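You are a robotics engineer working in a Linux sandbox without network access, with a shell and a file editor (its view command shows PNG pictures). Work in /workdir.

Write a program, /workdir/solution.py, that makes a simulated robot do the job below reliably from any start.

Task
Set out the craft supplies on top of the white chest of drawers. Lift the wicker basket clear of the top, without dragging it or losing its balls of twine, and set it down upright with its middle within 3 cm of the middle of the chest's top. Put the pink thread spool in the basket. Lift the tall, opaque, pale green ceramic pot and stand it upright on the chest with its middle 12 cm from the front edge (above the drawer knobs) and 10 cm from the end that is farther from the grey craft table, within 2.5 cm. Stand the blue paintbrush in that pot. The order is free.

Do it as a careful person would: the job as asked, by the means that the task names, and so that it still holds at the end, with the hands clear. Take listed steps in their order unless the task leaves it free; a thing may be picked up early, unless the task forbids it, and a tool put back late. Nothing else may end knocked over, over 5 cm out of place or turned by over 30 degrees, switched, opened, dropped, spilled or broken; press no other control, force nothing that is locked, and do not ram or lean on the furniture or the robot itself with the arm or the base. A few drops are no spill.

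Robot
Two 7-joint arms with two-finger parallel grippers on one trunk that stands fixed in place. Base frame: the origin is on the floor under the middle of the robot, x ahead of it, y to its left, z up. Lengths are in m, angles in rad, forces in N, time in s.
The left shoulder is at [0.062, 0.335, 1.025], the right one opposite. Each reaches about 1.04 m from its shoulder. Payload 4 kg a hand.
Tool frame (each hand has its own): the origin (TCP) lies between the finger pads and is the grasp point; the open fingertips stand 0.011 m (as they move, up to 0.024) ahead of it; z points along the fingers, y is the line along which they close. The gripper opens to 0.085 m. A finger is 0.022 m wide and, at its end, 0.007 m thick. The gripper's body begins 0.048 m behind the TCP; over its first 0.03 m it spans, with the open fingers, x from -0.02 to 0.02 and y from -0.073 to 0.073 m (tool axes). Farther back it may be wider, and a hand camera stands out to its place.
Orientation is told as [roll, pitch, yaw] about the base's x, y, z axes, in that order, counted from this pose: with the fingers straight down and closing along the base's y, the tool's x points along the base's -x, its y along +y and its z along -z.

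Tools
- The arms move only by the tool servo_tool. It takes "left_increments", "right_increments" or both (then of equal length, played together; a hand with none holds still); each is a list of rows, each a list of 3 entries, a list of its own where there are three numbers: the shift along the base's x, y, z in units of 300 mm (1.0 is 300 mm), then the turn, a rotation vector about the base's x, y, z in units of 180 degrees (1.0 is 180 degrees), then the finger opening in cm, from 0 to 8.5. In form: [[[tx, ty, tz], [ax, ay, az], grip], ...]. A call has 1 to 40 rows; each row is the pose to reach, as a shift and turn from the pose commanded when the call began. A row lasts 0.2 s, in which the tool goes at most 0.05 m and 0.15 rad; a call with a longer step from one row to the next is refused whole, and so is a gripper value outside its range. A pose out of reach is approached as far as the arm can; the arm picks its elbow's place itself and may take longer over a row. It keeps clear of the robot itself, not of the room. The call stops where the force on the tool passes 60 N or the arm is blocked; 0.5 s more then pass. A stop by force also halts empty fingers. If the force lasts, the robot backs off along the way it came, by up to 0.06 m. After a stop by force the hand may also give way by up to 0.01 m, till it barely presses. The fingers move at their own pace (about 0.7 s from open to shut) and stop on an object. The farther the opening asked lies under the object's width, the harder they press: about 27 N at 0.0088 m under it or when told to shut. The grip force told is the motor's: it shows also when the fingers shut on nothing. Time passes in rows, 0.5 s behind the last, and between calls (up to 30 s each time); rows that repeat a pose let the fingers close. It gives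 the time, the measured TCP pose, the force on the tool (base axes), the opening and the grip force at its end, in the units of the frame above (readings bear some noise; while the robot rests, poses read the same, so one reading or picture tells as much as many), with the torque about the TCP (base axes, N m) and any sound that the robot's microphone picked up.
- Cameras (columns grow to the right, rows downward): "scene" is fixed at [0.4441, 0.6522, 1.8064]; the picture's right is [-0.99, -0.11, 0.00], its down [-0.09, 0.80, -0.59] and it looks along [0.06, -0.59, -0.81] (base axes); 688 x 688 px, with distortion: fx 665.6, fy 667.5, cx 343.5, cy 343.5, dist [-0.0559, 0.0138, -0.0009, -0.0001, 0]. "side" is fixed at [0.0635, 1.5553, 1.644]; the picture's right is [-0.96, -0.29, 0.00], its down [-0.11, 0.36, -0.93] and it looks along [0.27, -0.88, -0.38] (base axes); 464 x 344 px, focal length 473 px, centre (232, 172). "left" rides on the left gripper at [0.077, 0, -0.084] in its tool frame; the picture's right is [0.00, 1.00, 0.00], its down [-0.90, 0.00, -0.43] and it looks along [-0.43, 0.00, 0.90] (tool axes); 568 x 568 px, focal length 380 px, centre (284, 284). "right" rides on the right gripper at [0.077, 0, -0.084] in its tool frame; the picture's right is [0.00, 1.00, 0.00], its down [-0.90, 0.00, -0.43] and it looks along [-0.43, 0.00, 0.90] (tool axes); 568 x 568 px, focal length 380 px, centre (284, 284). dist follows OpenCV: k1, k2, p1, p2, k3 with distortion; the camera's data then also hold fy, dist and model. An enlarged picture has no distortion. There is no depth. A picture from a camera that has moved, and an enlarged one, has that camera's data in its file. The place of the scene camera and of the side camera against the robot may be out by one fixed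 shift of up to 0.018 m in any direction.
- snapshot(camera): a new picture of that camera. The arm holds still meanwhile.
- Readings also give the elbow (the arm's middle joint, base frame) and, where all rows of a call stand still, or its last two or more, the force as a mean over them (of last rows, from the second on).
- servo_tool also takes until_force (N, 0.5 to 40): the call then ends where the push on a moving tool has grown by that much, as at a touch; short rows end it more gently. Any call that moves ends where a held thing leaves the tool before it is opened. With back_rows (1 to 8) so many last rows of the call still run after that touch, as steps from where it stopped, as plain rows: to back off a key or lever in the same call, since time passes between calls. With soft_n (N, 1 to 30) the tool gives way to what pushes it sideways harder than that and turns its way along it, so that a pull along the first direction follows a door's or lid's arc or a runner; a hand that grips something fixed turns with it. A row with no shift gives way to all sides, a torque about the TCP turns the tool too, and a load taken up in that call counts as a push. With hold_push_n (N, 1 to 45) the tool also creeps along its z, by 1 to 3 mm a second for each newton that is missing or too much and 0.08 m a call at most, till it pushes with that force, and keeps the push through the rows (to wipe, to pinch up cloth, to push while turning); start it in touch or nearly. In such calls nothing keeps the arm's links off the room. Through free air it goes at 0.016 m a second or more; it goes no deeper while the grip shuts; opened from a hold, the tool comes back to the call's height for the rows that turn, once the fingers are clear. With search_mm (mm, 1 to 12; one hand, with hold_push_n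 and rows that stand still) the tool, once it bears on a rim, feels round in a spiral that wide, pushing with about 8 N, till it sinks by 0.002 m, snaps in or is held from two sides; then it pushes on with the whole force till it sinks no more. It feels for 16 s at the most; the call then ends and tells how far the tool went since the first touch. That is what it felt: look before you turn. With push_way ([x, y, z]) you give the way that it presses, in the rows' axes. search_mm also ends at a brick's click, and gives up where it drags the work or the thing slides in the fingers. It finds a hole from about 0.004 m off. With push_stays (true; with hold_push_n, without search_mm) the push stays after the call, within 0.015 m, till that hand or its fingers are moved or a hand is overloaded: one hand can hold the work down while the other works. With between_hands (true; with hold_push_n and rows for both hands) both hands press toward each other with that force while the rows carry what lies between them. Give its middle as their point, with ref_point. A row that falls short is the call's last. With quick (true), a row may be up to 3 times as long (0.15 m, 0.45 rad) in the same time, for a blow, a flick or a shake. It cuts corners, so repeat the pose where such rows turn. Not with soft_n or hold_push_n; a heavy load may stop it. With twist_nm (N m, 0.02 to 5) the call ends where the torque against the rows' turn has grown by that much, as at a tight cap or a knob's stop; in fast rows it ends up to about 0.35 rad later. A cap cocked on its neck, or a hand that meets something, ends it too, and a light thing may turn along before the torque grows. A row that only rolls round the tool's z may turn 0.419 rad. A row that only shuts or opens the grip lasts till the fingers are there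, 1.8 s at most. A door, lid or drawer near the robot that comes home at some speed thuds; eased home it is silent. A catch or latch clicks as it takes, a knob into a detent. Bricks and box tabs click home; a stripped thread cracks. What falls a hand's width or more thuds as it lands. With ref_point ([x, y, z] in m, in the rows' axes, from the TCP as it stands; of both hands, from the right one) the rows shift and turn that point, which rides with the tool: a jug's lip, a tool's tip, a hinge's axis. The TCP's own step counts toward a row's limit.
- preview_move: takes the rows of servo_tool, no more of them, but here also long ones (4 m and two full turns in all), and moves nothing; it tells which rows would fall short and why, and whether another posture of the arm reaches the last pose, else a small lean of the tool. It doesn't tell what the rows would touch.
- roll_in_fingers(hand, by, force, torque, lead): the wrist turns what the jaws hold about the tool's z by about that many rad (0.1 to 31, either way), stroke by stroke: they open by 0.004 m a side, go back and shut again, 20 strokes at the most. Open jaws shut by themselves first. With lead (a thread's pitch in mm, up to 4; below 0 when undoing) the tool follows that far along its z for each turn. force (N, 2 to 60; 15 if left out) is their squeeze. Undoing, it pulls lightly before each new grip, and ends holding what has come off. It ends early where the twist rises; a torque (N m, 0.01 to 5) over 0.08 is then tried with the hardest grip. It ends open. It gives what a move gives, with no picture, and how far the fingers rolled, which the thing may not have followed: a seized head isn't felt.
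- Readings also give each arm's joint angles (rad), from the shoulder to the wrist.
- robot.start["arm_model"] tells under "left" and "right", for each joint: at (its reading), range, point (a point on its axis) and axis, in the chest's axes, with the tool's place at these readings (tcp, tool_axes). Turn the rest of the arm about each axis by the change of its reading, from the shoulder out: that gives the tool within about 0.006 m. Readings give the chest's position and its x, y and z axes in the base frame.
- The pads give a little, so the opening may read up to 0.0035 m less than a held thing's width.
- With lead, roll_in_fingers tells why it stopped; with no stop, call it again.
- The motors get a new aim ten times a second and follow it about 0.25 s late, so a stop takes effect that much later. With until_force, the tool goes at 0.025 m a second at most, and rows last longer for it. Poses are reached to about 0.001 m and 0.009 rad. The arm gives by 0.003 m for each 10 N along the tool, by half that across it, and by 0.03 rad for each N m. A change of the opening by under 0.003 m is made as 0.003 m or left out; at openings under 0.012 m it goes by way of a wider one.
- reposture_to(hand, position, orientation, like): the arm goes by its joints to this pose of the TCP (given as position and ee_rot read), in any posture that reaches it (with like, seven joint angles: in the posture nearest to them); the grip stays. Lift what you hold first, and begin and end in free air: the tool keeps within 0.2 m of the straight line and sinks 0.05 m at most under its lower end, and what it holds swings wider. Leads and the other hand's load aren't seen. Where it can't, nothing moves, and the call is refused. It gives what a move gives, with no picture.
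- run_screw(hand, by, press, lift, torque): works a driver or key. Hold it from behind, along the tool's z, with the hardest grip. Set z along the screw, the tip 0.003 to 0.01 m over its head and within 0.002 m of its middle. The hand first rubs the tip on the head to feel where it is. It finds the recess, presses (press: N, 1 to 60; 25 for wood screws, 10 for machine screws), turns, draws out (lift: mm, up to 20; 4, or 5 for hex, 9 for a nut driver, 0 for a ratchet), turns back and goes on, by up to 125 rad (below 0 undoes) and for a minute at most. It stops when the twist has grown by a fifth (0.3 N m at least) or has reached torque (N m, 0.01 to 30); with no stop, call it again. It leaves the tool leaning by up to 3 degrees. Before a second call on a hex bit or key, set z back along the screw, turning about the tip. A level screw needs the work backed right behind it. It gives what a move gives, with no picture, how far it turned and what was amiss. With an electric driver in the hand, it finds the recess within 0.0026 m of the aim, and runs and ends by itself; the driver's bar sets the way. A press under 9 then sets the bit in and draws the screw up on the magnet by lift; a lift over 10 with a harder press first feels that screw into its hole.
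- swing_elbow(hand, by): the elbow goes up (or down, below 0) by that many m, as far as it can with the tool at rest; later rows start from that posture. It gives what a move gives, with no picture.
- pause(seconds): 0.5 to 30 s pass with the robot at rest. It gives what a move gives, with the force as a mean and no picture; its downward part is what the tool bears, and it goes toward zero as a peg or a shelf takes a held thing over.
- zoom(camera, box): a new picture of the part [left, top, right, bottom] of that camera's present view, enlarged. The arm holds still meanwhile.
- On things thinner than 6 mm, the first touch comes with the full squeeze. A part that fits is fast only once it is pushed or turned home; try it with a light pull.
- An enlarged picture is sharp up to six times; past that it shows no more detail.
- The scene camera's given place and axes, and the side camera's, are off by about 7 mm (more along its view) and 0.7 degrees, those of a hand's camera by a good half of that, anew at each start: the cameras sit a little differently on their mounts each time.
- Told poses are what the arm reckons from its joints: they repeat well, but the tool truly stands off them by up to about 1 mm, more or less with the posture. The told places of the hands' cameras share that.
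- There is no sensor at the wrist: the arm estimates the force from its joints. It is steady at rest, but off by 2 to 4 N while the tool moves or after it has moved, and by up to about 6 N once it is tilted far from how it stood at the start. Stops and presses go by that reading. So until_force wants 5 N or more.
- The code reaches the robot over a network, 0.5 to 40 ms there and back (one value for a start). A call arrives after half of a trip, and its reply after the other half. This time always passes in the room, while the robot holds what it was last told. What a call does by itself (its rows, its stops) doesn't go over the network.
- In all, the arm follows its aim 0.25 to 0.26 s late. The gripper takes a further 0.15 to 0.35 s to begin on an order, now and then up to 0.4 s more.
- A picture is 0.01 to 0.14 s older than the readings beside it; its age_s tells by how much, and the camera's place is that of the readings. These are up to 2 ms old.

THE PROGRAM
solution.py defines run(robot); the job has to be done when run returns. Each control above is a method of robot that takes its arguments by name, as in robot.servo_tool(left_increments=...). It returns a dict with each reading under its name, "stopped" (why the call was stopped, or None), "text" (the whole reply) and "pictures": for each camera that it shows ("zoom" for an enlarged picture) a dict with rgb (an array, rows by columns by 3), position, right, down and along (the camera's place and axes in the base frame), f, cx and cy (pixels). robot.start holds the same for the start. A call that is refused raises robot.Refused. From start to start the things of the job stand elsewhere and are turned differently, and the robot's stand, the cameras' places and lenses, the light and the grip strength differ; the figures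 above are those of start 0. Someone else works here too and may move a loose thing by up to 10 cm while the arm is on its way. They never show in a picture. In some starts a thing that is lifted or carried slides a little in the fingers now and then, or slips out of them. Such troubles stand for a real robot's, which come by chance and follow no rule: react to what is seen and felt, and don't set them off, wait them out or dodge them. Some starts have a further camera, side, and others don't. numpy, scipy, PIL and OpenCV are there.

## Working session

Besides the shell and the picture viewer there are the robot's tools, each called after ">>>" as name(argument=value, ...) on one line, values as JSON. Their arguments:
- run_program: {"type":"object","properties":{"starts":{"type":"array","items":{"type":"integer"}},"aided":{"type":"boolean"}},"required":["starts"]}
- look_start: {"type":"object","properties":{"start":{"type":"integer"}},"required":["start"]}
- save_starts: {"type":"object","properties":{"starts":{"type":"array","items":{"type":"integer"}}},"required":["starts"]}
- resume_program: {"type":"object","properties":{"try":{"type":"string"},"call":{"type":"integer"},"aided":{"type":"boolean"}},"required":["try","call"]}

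Start 0 reads:
time: 0.0
left_position: [0.3404, 0.1606, 1.1809]
left_ee_rot: [0.0, 0.0, 0.0]
left_wrist_force: [0.0, 0.0, 0.0]
left_moment: [0.0, 0.0, 0.0]
left_gripper_width: 0.0851
left_grasp_force: 0.1
left_joint angles: [0.4, 0.044, -0.148, 1.382, 0.007, 1.716, 2.594]
left_elbow: [0.078, 0.328, 1.4449]
right_position: [0.3605, -0.106, 1.1813]
right_ee_rot: [0.002, 0.0, 0.0]
right_wrist_force: [0.0, 0.0, 0.0]
right_moment: [0.0, 0.0, 0.0]
right_gripper_width: 0.0851
right_grasp_force: 0.0
right_joint angles: [0.614, 0.154, -0.028, 1.257, 0.003, 1.73, 2.501]
right_elbow: [0.1161, -0.297, 1.4411]
chest position: [0.0002, -0.0001, 1.0246]
chest axes: [[1.0, -0.0002, 0.0], [0.0002, 1.0, 0.0], [0.0, 0.0, 1.0]]
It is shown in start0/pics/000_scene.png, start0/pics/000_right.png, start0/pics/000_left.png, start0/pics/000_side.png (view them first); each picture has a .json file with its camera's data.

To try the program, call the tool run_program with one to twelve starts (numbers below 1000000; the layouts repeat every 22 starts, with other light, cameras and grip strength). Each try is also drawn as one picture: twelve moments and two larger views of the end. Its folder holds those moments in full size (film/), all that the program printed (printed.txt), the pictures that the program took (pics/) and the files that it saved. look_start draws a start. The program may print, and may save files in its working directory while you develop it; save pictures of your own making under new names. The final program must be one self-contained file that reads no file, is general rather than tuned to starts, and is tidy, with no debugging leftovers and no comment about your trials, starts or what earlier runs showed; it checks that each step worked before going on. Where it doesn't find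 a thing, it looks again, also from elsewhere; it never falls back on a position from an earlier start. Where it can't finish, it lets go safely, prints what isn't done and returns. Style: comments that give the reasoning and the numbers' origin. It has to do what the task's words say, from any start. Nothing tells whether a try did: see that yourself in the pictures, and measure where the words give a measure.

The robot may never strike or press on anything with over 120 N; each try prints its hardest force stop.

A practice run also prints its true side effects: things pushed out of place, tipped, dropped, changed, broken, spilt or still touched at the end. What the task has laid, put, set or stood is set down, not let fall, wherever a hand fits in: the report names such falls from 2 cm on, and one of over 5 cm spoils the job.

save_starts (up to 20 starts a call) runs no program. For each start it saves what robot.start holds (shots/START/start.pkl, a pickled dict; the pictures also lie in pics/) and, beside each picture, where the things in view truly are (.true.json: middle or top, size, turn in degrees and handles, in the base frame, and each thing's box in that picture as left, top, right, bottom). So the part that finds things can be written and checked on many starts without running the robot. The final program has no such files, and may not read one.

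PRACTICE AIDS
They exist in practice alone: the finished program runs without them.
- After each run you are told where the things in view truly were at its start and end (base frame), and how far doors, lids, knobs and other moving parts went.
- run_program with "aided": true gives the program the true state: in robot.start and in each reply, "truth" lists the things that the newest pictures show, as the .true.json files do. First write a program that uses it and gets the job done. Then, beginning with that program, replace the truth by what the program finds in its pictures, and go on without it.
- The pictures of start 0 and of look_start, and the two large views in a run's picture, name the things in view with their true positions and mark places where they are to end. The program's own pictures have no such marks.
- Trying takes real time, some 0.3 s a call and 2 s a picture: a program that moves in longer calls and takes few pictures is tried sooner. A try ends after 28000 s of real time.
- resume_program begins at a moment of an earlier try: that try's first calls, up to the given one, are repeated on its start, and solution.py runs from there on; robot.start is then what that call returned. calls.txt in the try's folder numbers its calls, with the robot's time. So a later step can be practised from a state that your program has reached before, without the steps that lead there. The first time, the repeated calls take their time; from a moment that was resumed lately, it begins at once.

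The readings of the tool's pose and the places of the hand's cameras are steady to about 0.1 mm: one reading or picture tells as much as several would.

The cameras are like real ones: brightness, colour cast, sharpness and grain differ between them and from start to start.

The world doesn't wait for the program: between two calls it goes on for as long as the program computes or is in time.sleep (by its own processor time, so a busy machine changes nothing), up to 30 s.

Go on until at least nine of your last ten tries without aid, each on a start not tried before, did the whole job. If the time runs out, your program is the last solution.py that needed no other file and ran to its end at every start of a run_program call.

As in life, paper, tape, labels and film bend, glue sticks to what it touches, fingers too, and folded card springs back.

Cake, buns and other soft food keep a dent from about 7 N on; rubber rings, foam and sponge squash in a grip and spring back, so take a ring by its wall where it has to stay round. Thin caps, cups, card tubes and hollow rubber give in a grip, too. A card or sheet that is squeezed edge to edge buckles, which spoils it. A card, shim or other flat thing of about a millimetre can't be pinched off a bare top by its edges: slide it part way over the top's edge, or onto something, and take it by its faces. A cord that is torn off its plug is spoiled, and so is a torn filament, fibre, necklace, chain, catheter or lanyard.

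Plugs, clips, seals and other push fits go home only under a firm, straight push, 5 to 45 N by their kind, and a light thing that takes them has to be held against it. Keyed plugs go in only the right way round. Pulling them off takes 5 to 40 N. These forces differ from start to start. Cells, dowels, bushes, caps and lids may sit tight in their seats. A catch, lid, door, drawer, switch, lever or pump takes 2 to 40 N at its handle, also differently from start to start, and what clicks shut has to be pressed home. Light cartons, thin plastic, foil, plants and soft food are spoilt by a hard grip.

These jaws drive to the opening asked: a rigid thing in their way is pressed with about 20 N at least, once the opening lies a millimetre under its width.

```bash
cd /workdir; ls -laR . | head -50; for f in start0/pics/*.json; do echo $f; cat $f; echo; done; nproc; python3 -c "import cv2, scipy, numpy; print(cv2.__version__, scipy.__version__, numpy.__version__)"; pip list 2>/dev/null
```

```text
.:
total 16
drwxr-xr-x  4 agent agent 4096 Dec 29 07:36 .
drwxr-xr-x 22 root  root  4096 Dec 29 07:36 ..
drwxr-xr-x  2 agent agent 4096 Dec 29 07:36 pics
drwxr-xr-x  3 agent agent 4096 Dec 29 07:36 start0

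./pics:
total 8
drwxr-xr-x 2 agent agent 4096 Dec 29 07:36 .
drwxr-xr-x 4 agent agent 4096 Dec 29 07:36 ..

./start0:
total 12
drwxr-xr-x 3 agent agent 4096 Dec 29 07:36 .
drwxr-xr-x 4 agent agent 4096 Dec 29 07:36 ..
drwxr-xr-x 2 agent agent 4096 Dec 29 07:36 pics

./start0/pics:
total 1712
drwxr-xr-x 2 agent agent   4096 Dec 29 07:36 .
drwxr-xr-x 3 agent agent   4096 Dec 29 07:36 ..
-rw-r--r-- 1 agent agent    197 Jan  1  1970 000_left.json
-rw-r--r-- 1 agent agent 417351 Jan  1  1970 000_left.png
-rw-r--r-- 1 agent agent    194 Jan  1  1970 000_right.json
-rw-r--r-- 1 agent agent 464386 Jan  1  1970 000_right.png
-rw-r--r-- 1 agent agent    278 Jan  1  1970 000_scene.json
-rw-r--r-- 1 agent agent 583737 Jan  1  1970 000_scene.png
-rw-r--r-- 1 agent agent    196 Jan  1  1970 000_side.json
-rw-r--r-- 1 agent agent 257094 Jan  1  1970 000_side.png
start0/pics/000_left.json
{"position": [0.2641, 0.1606, 1.2663], "right": [-0.0006, 1.0, -0.0019], "down": [0.9026, 0.0014, 0.4305], "along": [0.4305, -0.0014, -0.9026], "f": 379.8, "cx": 284.0, "cy": 284.0, "age_s": 0.033}
start0/pics/000_right.json
{"position": [0.2829, -0.1057, 1.266], "right": [-0.0009, 1.0, -0.0004], "down": [0.9023, 0.0009, 0.4311], "along": [0.4311, -0.0, -0.9023], "f": 379.8, "cx": 284.0, "cy": 284.0, "age_s": 0.038}
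start0/pics/000_scene.json
{"position": [0.4441, 0.6522, 1.8064], "right": [-0.994, -0.1094, 0.0], "down": [-0.0881, 0.8009, -0.5923], "along": [0.0648, -0.5888, -0.8057], "f": 665.6, "cx": 343.5, "cy": 343.5, "fy": 667.5, "dist": [-0.0559, 0.0138, -0.0009, -0.0001, 0], "model": "radial", "age_s": 0.062}
start0/pics/000_side.json
{"position": [0.0635, 1.5553, 1.644], "right": [-0.9565, -0.2918, 0.0], "down": [-0.1107, 0.3629, -0.9252], "along": [0.27, -0.8849, -0.3795], "f": 472.6, "cx": 232.0, "cy": 172.0, "age_s": 0.101}
2
4.12.0 1.16.1 2.3.5
```

View /workdir/start0/pics/000_scene.png

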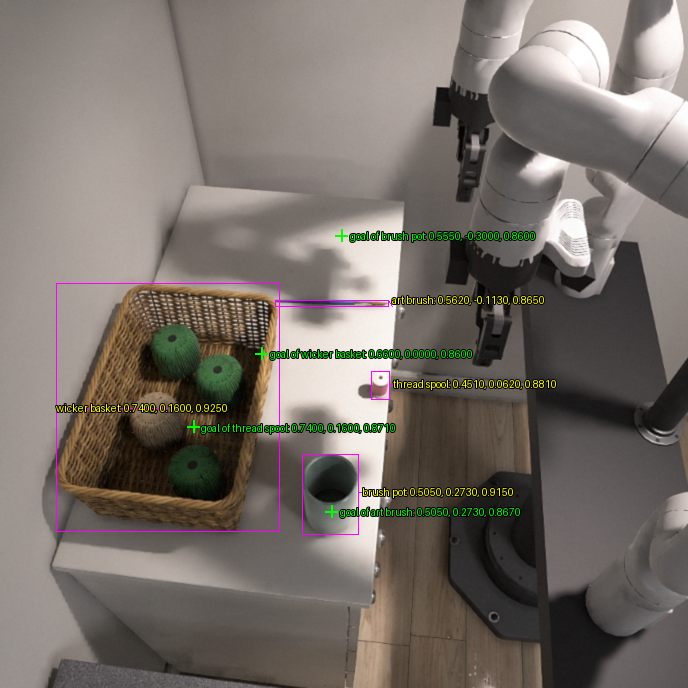

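View /workdir/start0/pics/000_right.png

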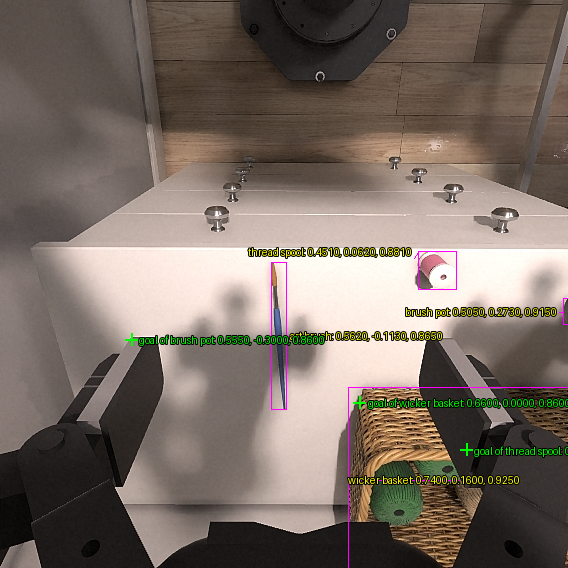

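View /workdir/start0/pics/000_left.png

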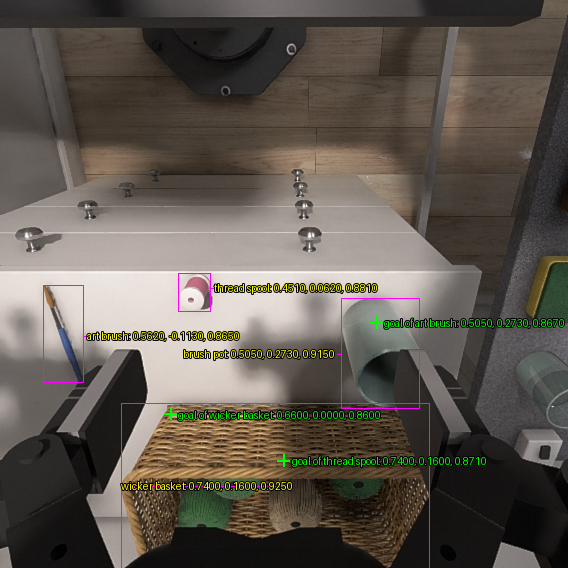

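View /workdir/start0/pics/000_side.png

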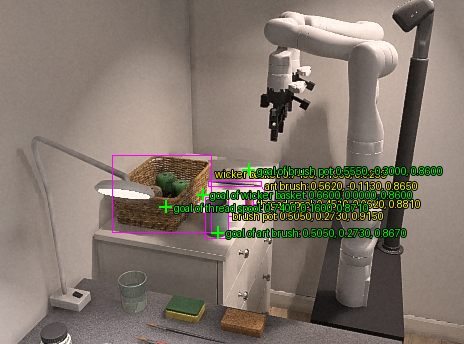

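>>> save_starts(starts=[0,1,2,3,4,5,6,7,8,9,10,11,12,13,14,15,16,17,18,19])

```text
shots/0: start.pkl, pics/000_scene.true.json, pics/000_right.true.json, pics/000_left.true.json, pics/000_side.true.json
shots/1: start.pkl, pics/000_scene.true.json, pics/000_right.true.json, pics/000_left.true.json, pics/000_side.true.json
shots/2: start.pkl, pics/000_scene.true.json, pics/000_right.true.json, pics/000_left.true.json, pics/000_side.true.json
shots/3: start.pkl, pics/000_scene.true.json, pics/000_right.true.json, pics/000_left.true.json, pics/000_side.true.json
shots/4: start.pkl, pics/000_scene.true.json, pics/000_right.true.json, pics/000_left.true.json, pics/000_side.true.json
shots/5: start.pkl, pics/000_scene.true.json, pics/000_right.true.json, pics/000_left.true.json, pics/000_side.true.json
shots/6: start.pkl, pics/000_scene.true.json, pics/000_right.true.json, pics/000_left.true.json, pics/000_side.true.json
shots/7: start.pkl, pics/000_scene.true.json, pics/000_right.true.json, pics/000_left.true.json, pics/000_side.true.json
shots/8: start.pkl, pics/000_scene.true.json, pics/000_right.true.json, pics/000_left.true.json, pics/000_side.true.json
shots/9: start.pkl, pics/000_scene.true.json, pics/000_right.true.json, pics/000_left.true.json, pics/000_side.true.json
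shots/10: start.pkl, pics/000_scene.true.json, pics/000_right.true.json, pics/000_left.true.json, pics/000_side.true.json
shots/11: start.pkl, pics/000_scene.true.json, pics/000_right.true.json, pics/000_left.true.json, pics/000_side.true.json
shots/12: start.pkl, pics/000_scene.true.json, pics/000_right.true.json, pics/000_left.true.json, pics/000_side.true.json
shots/13: start.pkl, pics/000_scene.true.json, pics/000_right.true.json, pics/000_left.true.json, pics/000_side.true.json
shots/14: start.pkl, pics/000_scene.true.json, pics/000_right.true.json, pics/000_left.true.json, pics/000_side.true.json
shots/15: start.pkl, pics/000_scene.true.json, pics/000_right.true.json, pics/000_left.true.json, pics/000_side.true.json
shots/16: start.pkl, pics/000_scene.true.json, pics/000_right.true.json, pics/000_left.true.json, pics/000_side.true.json
shots/17: start.pkl, pics/000_scene.true.json, pics/000_right.true.json, pics/000_left.true.json, pics/000_side.true.json
shots/18: start.pkl, pics/000_scene.true.json, pics/000_right.true.json, pics/000_left.true.json, pics/000_side.true.json
shots/19: start.pkl, pics/000_scene.true.json, pics/000_right.true.json, pics/000_left.true.json, pics/000_side.true.json
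```

>>> save_starts(starts=[20,21,22,23,24,25,26,27,28,29,30,31,32,33,34,35,36,37,38,39])

```text
shots/20: start.pkl, pics/000_scene.true.json, pics/000_right.true.json, pics/000_left.true.json, pics/000_side.true.json
shots/21: start.pkl, pics/000_scene.true.json, pics/000_right.true.json, pics/000_left.true.json, pics/000_side.true.json
shots/22: start.pkl, pics/000_scene.true.json, pics/000_right.true.json, pics/000_left.true.json, pics/000_side.true.json
shots/23: start.pkl, pics/000_scene.true.json, pics/000_right.true.json, pics/000_left.true.json, pics/000_side.true.json
shots/24: start.pkl, pics/000_scene.true.json, pics/000_right.true.json, pics/000_left.true.json, pics/000_side.true.json
shots/25: start.pkl, pics/000_scene.true.json, pics/000_right.true.json, pics/000_left.true.json, pics/000_side.true.json
shots/26: start.pkl, pics/000_scene.true.json, pics/000_right.true.json, pics/000_left.true.json, pics/000_side.true.json
shots/27: start.pkl, pics/000_scene.true.json, pics/000_right.true.json, pics/000_left.true.json, pics/000_side.true.json
shots/28: start.pkl, pics/000_scene.true.json, pics/000_right.true.json, pics/000_left.true.json, pics/000_side.true.json
shots/29: start.pkl, pics/000_scene.true.json, pics/000_right.true.json, pics/000_left.true.json, pics/000_side.true.json
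shots/30: start.pkl, pics/000_scene.true.json, pics/000_right.true.json, pics/000_left.true.json, pics/000_side.true.json
shots/31: start.pkl, pics/000_scene.true.json, pics/000_right.true.json, pics/000_left.true.json, pics/000_side.true.json
shots/32: start.pkl, pics/000_scene.true.json, pics/000_right.true.json, pics/000_left.true.json, pics/000_side.true.json
shots/33: start.pkl, pics/000_scene.true.json, pics/000_right.true.json, pics/000_left.true.json, pics/000_side.true.json
shots/34: start.pkl, pics/000_scene.true.json, pics/000_right.true.json, pics/000_left.true.json, pics/000_side.true.json
shots/35: start.pkl, pics/000_scene.true.json, pics/000_right.true.json, pics/000_left.true.json, pics/000_side.true.json
shots/36: start.pkl, pics/000_scene.true.json, pics/000_right.true.json, pics/000_left.true.json, pics/000_side.true.json
shots/37: start.pkl, pics/000_scene.true.json, pics/000_right.true.json, pics/000_left.true.json, pics/000_side.true.json
shots/38: start.pkl, pics/000_scene.true.json, pics/000_right.true.json, pics/000_left.true.json, pics/000_side.true.json
shots/39: start.pkl, pics/000_scene.true.json, pics/000_right.true.json, pics/000_left.true.json, pics/000_side.true.json
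```

```bash
cd /workdir; ls -R shots/0; cat shots/0/pics/000_scene.true.json; echo; cat shots/0/pics/000_side.true.json; echo; python3 -c "
import pickle
s=pickle.load(open('shots/0/start.pkl','rb'))
for k,v in s.items():
    if k=='pictures':
        for c,p in v.items(): print(c,{a:(b.shape if a=='rgb' else b) for a,b in p.items()})
    else: print(k, repr(v))
"
```

```text
shots/0:
pics
start.pkl

shots/0/pics:
000_left.json
000_left.png
000_left.true.json
000_right.json
000_right.png
000_right.true.json
000_scene.json
000_scene.png
000_scene.true.json
000_side.json
000_side.png
000_side.true.json
{"time_s": 0.0, "things": [{"name": "wicker basket", "centre": [0.74, 0.16, 0.925], "size": [0.36, 0.25, 0.13], "yaw": -90.0, "tilt": 0, "foot_top_z": [0.86, 0.99], "box": [56, 283, 279, 531]}, {"name": "chest of drawers top", "top": [0.66, 0.0, 0.86], "size": [0.788, 0.438], "yaw": -90.0}, {"name": "thread spool", "centre": [0.451, 0.062, 0.881], "size": [0.028, 0.028, 0.043], "yaw": -105.0, "tilt": 0, "foot_top_z": [0.86, 0.903], "box": [371, 371, 389, 399]}, {"name": "brush pot", "centre": [0.505, 0.273, 0.915], "size": [0.074, 0.074, 0.11], "yaw": 48.0, "tilt": 0, "foot_top_z": [0.86, 0.97], "box": [302, 454, 358, 534]}, {"name": "art brush", "centre": [0.562, -0.113, 0.865], "size": [0.225, 0.009, 0.01], "yaw": -176.0, "tilt": 0, "foot_top_z": [0.86, 0.87], "box": [275, 300, 388, 306]}]}
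{"time_s": 0.0, "things": [{"name": "wicker basket", "centre": [0.74, 0.16, 0.925], "size": [0.36, 0.25, 0.13], "yaw": -90.0, "tilt": 0, "foot_top_z": [0.86, 0.99], "box": [112, 155, 211, 232]}, {"name": "chest of drawers top", "top": [0.66, 0.0, 0.86], "size": [0.788, 0.438], "yaw": -90.0}, {"name": "thread spool", "centre": [0.451, 0.062, 0.881], "size": [0.028, 0.028, 0.043], "yaw": -105.0, "tilt": 0, "foot_top_z": [0.86, 0.903], "box": [245, 195, 253, 208]}, {"name": "brush pot", "centre": [0.505, 0.273, 0.915], "size": [0.074, 0.074, 0.11], "yaw": 48.0, "tilt": 0, "foot_top_z": [0.86, 0.97], "box": [205, 197, 228, 238]}, {"name": "art brush", "centre": [0.562, -0.113, 0.865], "size": [0.225, 0.009, 0.01], "yaw": -176.0, "tilt": 0, "foot_top_z": [0.86, 0.87], "box": [208, 181, 261, 186]}]}
stopped None
text 'time: 0.0\nleft_position: [0.3404, 0.1606, 1.1809]\nleft_ee_rot: [0.0, 0.0, 0.0]\nleft_wrist_force: [0.0, 0.0, 0.0]\nleft_moment: [0.0, 0.0, 0.0]\nleft_gripper_width: 0.0851\nleft_grasp_force: 0.1\nleft_joint angles: [0.4, 0.044, -0.148, 1.382, 0.007, 1.716, 2.594]\nleft_elbow: [0.078, 0.328, 1.4449]\nright_position: [0.3605, -0.106, 1.1813]\nright_ee_rot: [0.002, 0.0, 0.0]\nright_wrist_force: [0.0, 0.0, 0.0]\nright_moment: [0.0, 0.0, 0.0]\nright_gripper_width: 0.0851\nright_grasp_force: 0.0\nright_joint angles: [0.614, 0.154, -0.028, 1.257, 0.003, 1.73, 2.501]\nright_elbow: [0.1161, -0.297, 1.4411]\nchest position: [0.0002, -0.0001, 1.0246]\nchest axes: [[1.0, -0.0002, 0.0], [0.0002, 1.0, 0.0], [0.0, 0.0, 1.0]]'
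time 0.0
left_position [0.3404, 0.1606, 1.1809]
left_ee_rot [0.0, 0.0, 0.0]
left_wrist_force [0.0, 0.0, 0.0]
left_moment [0.0, 0.0, 0.0]
left_gripper_width 0.0851
left_grasp_force 0.1
left_joint angles [0.4, 0.044, -0.148, 1.382, 0.007, 1.716, 2.594]
left_elbow [0.078, 0.328, 1.4449]
right_position [0.3605, -0.106, 1.1813]
right_ee_rot [0.002, 0.0, 0.0]
right_wrist_force [0.0, 0.0, 0.0]
right_moment [0.0, 0.0, 0.0]
right_gripper_width 0.0851
right_grasp_force 0.0
right_joint angles [0.614, 0.154, -0.028, 1.257, 0.003, 1.73, 2.501]
right_elbow [0.1161, -0.297, 1.4411]
chest position [0.0002, -0.0001, 1.0246]
chest axes [[1.0, -0.0002, 0.0], [0.0002, 1.0, 0.0], [0.0, 0.0, 1.0]]
scene {'position': array([0.4441, 0.6522, 1.8064]), 'right': array([-0.994 , -0.1094,  0.    ]), 'down': array([-0.0881,  0.8009, -0.5923]), 'along': array([ 0.0648, -0.5888, -0.8057]), 'f': 665.6, 'cx': 343.5, 'cy': 343.5, 'fy': 667.5, 'dist': array([-0.0559,  0.0138, -0.0009, -0.0001,  0.    ]), 'model': 'radial', 'age_s': 0.062, 'rgb': (688, 688, 3)}
right {'position': array([ 0.2829, -0.1057,  1.266 ]), 'right': array([-9.e-04,  1.e+00, -4.e-04]), 'down': array([9.023e-01, 9.000e-04, 4.311e-01]), 'along': array([ 0.4311, -0.    , -0.9023]), 'f': 379.8, 'cx': 284.0, 'cy': 284.0, 'age_s': 0.038, 'rgb': (568, 568, 3)}
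left {'position': array([0.2641, 0.1606, 1.2663]), 'right': array([-6.0e-04,  1.0e+00, -1.9e-03]), 'down': array([0.9026, 0.0014, 0.4305]), 'along': array([ 0.4305, -0.0014, -0.9026]), 'f': 379.8, 'cx': 284.0, 'cy': 284.0, 'age_s': 0.033, 'rgb': (568, 568, 3)}
side {'position': array([0.0635, 1.5553, 1.644 ]), 'right': array([-0.9565, -0.2918,  0.    ]), 'down': array([-0.1107,  0.3629, -0.9252]), 'along': array([ 0.27  , -0.8849, -0.3795]), 'f': 472.6, 'cx': 232.0, 'cy': 172.0, 'age_s': 0.101, 'rgb': (344, 464, 3)}
arm_model {'left': {'at': [0.4002, 0.04363, -0.14783, 1.383, 0.00646, 1.71514, 2.59426], 'range': [[-3.05433, 3.05433], [-2.19911, 2.19911], [-3.05433, 3.05433], [0.03491, 2.53073], [-3.05433, 3.05433], [-2.04204, 2.04204], [-3.05433, 3.05433]], 'point': [[0.06, 0.33, -0.1284], [0.0621, 0.3349, 0.0], [0.073, 0.3372, 0.2102], [0.0782, 0.3282, 0.4204], [0.251, 0.2155, 0.4505], [0.3404, 0.1608, 0.4657], [0.3404, 0.1606, 0.2983]], 'axis': [[0.0, 0.0, -1.0], [0.3896, 0.921, 0.0], [0.0402, -0.017, 0.999], [0.521, 0.8536, -0.0064], [0.8451, -0.5147, 0.1441], [0.5202, 0.8541, 0.0], [0.0003, -0.0002, -1.0]], 'slides': [False, False, False, False, False, False, False], 'tcp': [0.3404, 0.1606, 0.1562], 'tool_axes': [[-1.0, -0.0003, -0.0003], [-0.0003, 1.0, -0.0002], [0.0003, -0.0002, -1.0]]}, 'right': {'at': [0.61488, 0.15411, -0.0274, 1.25646, 0.00367, 1.7298, 2.50036], 'range': [[-3.05433, 3.05433], [-2.19911, 2.19911], [-3.05433, 3.05433], [0.03491, 2.53073], [-3.05433, 3.05433], [-2.04204, 2.04204], [-3.05433, 3.05433]], 'point': [[0.06, -0.33, -0.1284], [0.0631, -0.3344, 0.0], [0.0932, -0.321, 0.2079], [0.1157, -0.2973, 0.4158], [0.2768, -0.1691, 0.4491], [0.3605, -0.1064, 0.466], [0.3605, -0.106, 0.2986]], 'axis': [[0.0, 0.0, 1.0], [-0.5768, 0.8169, 0.0], [-0.1253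, -0.0885, -0.9882], [-0.5987, 0.8009, 0.0042], [-0.7911, -0.5905, -0.1596], [-0.5983, 0.8013, 0.0005], [-0.0008, -0.0013, 1.0]], 'slides': [False, False, False, False, False, False, False], 'tcp': [0.3606, -0.1058, 0.1565], 'tool_axes': [[-1.0, -0.0001, -0.0008], [-0.0001, 1.0, 0.0013], [0.0008, 0.0013, -1.0]]}}
```

```bash
cd /workdir; mkdir -p dev; cat > dev/mont.py <<'E'
import pickle,cv2,numpy as np,sys
def mont(ims,cols,size=None):
    if size: ims=[cv2.resize(i,size,interpolation=cv2.INTER_AREA) for i in ims]
    h=max(i.shape[0] for i in ims); w=max(i.shape[1] for i in ims)
    rows=(len(ims)+cols-1)//cols
    M=np.zeros((rows*h,cols*w,3),np.uint8)
    for k,i in enumerate(ims):
        M[(k//cols)*h:(k//cols)*h+i.shape[0],(k%cols)*w:(k%cols)*w+i.shape[1]]=i
    return M
if __name__=='__main__':
    for cam in ['scene','left','right']:
      for a,b in [(0,12),(12,24)]:
        ims=[]
        for n in range(a,b):
            s=pickle.load(open(f'shots/{n}/start.pkl','rb'))
            im=s['pictures'][cam]['rgb'][:,:,::-1].copy()
            cv2.putText(im,str(n),(10,40),0,1.3,(0,255,255),3)
            ims.append(im)
        cv2.imwrite(f'dev/m_{cam}_{a}.jpg',mont(ims,4,(480,480)),[1,90])
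E
python3 dev/mont.py
```

```text
(no output)
```

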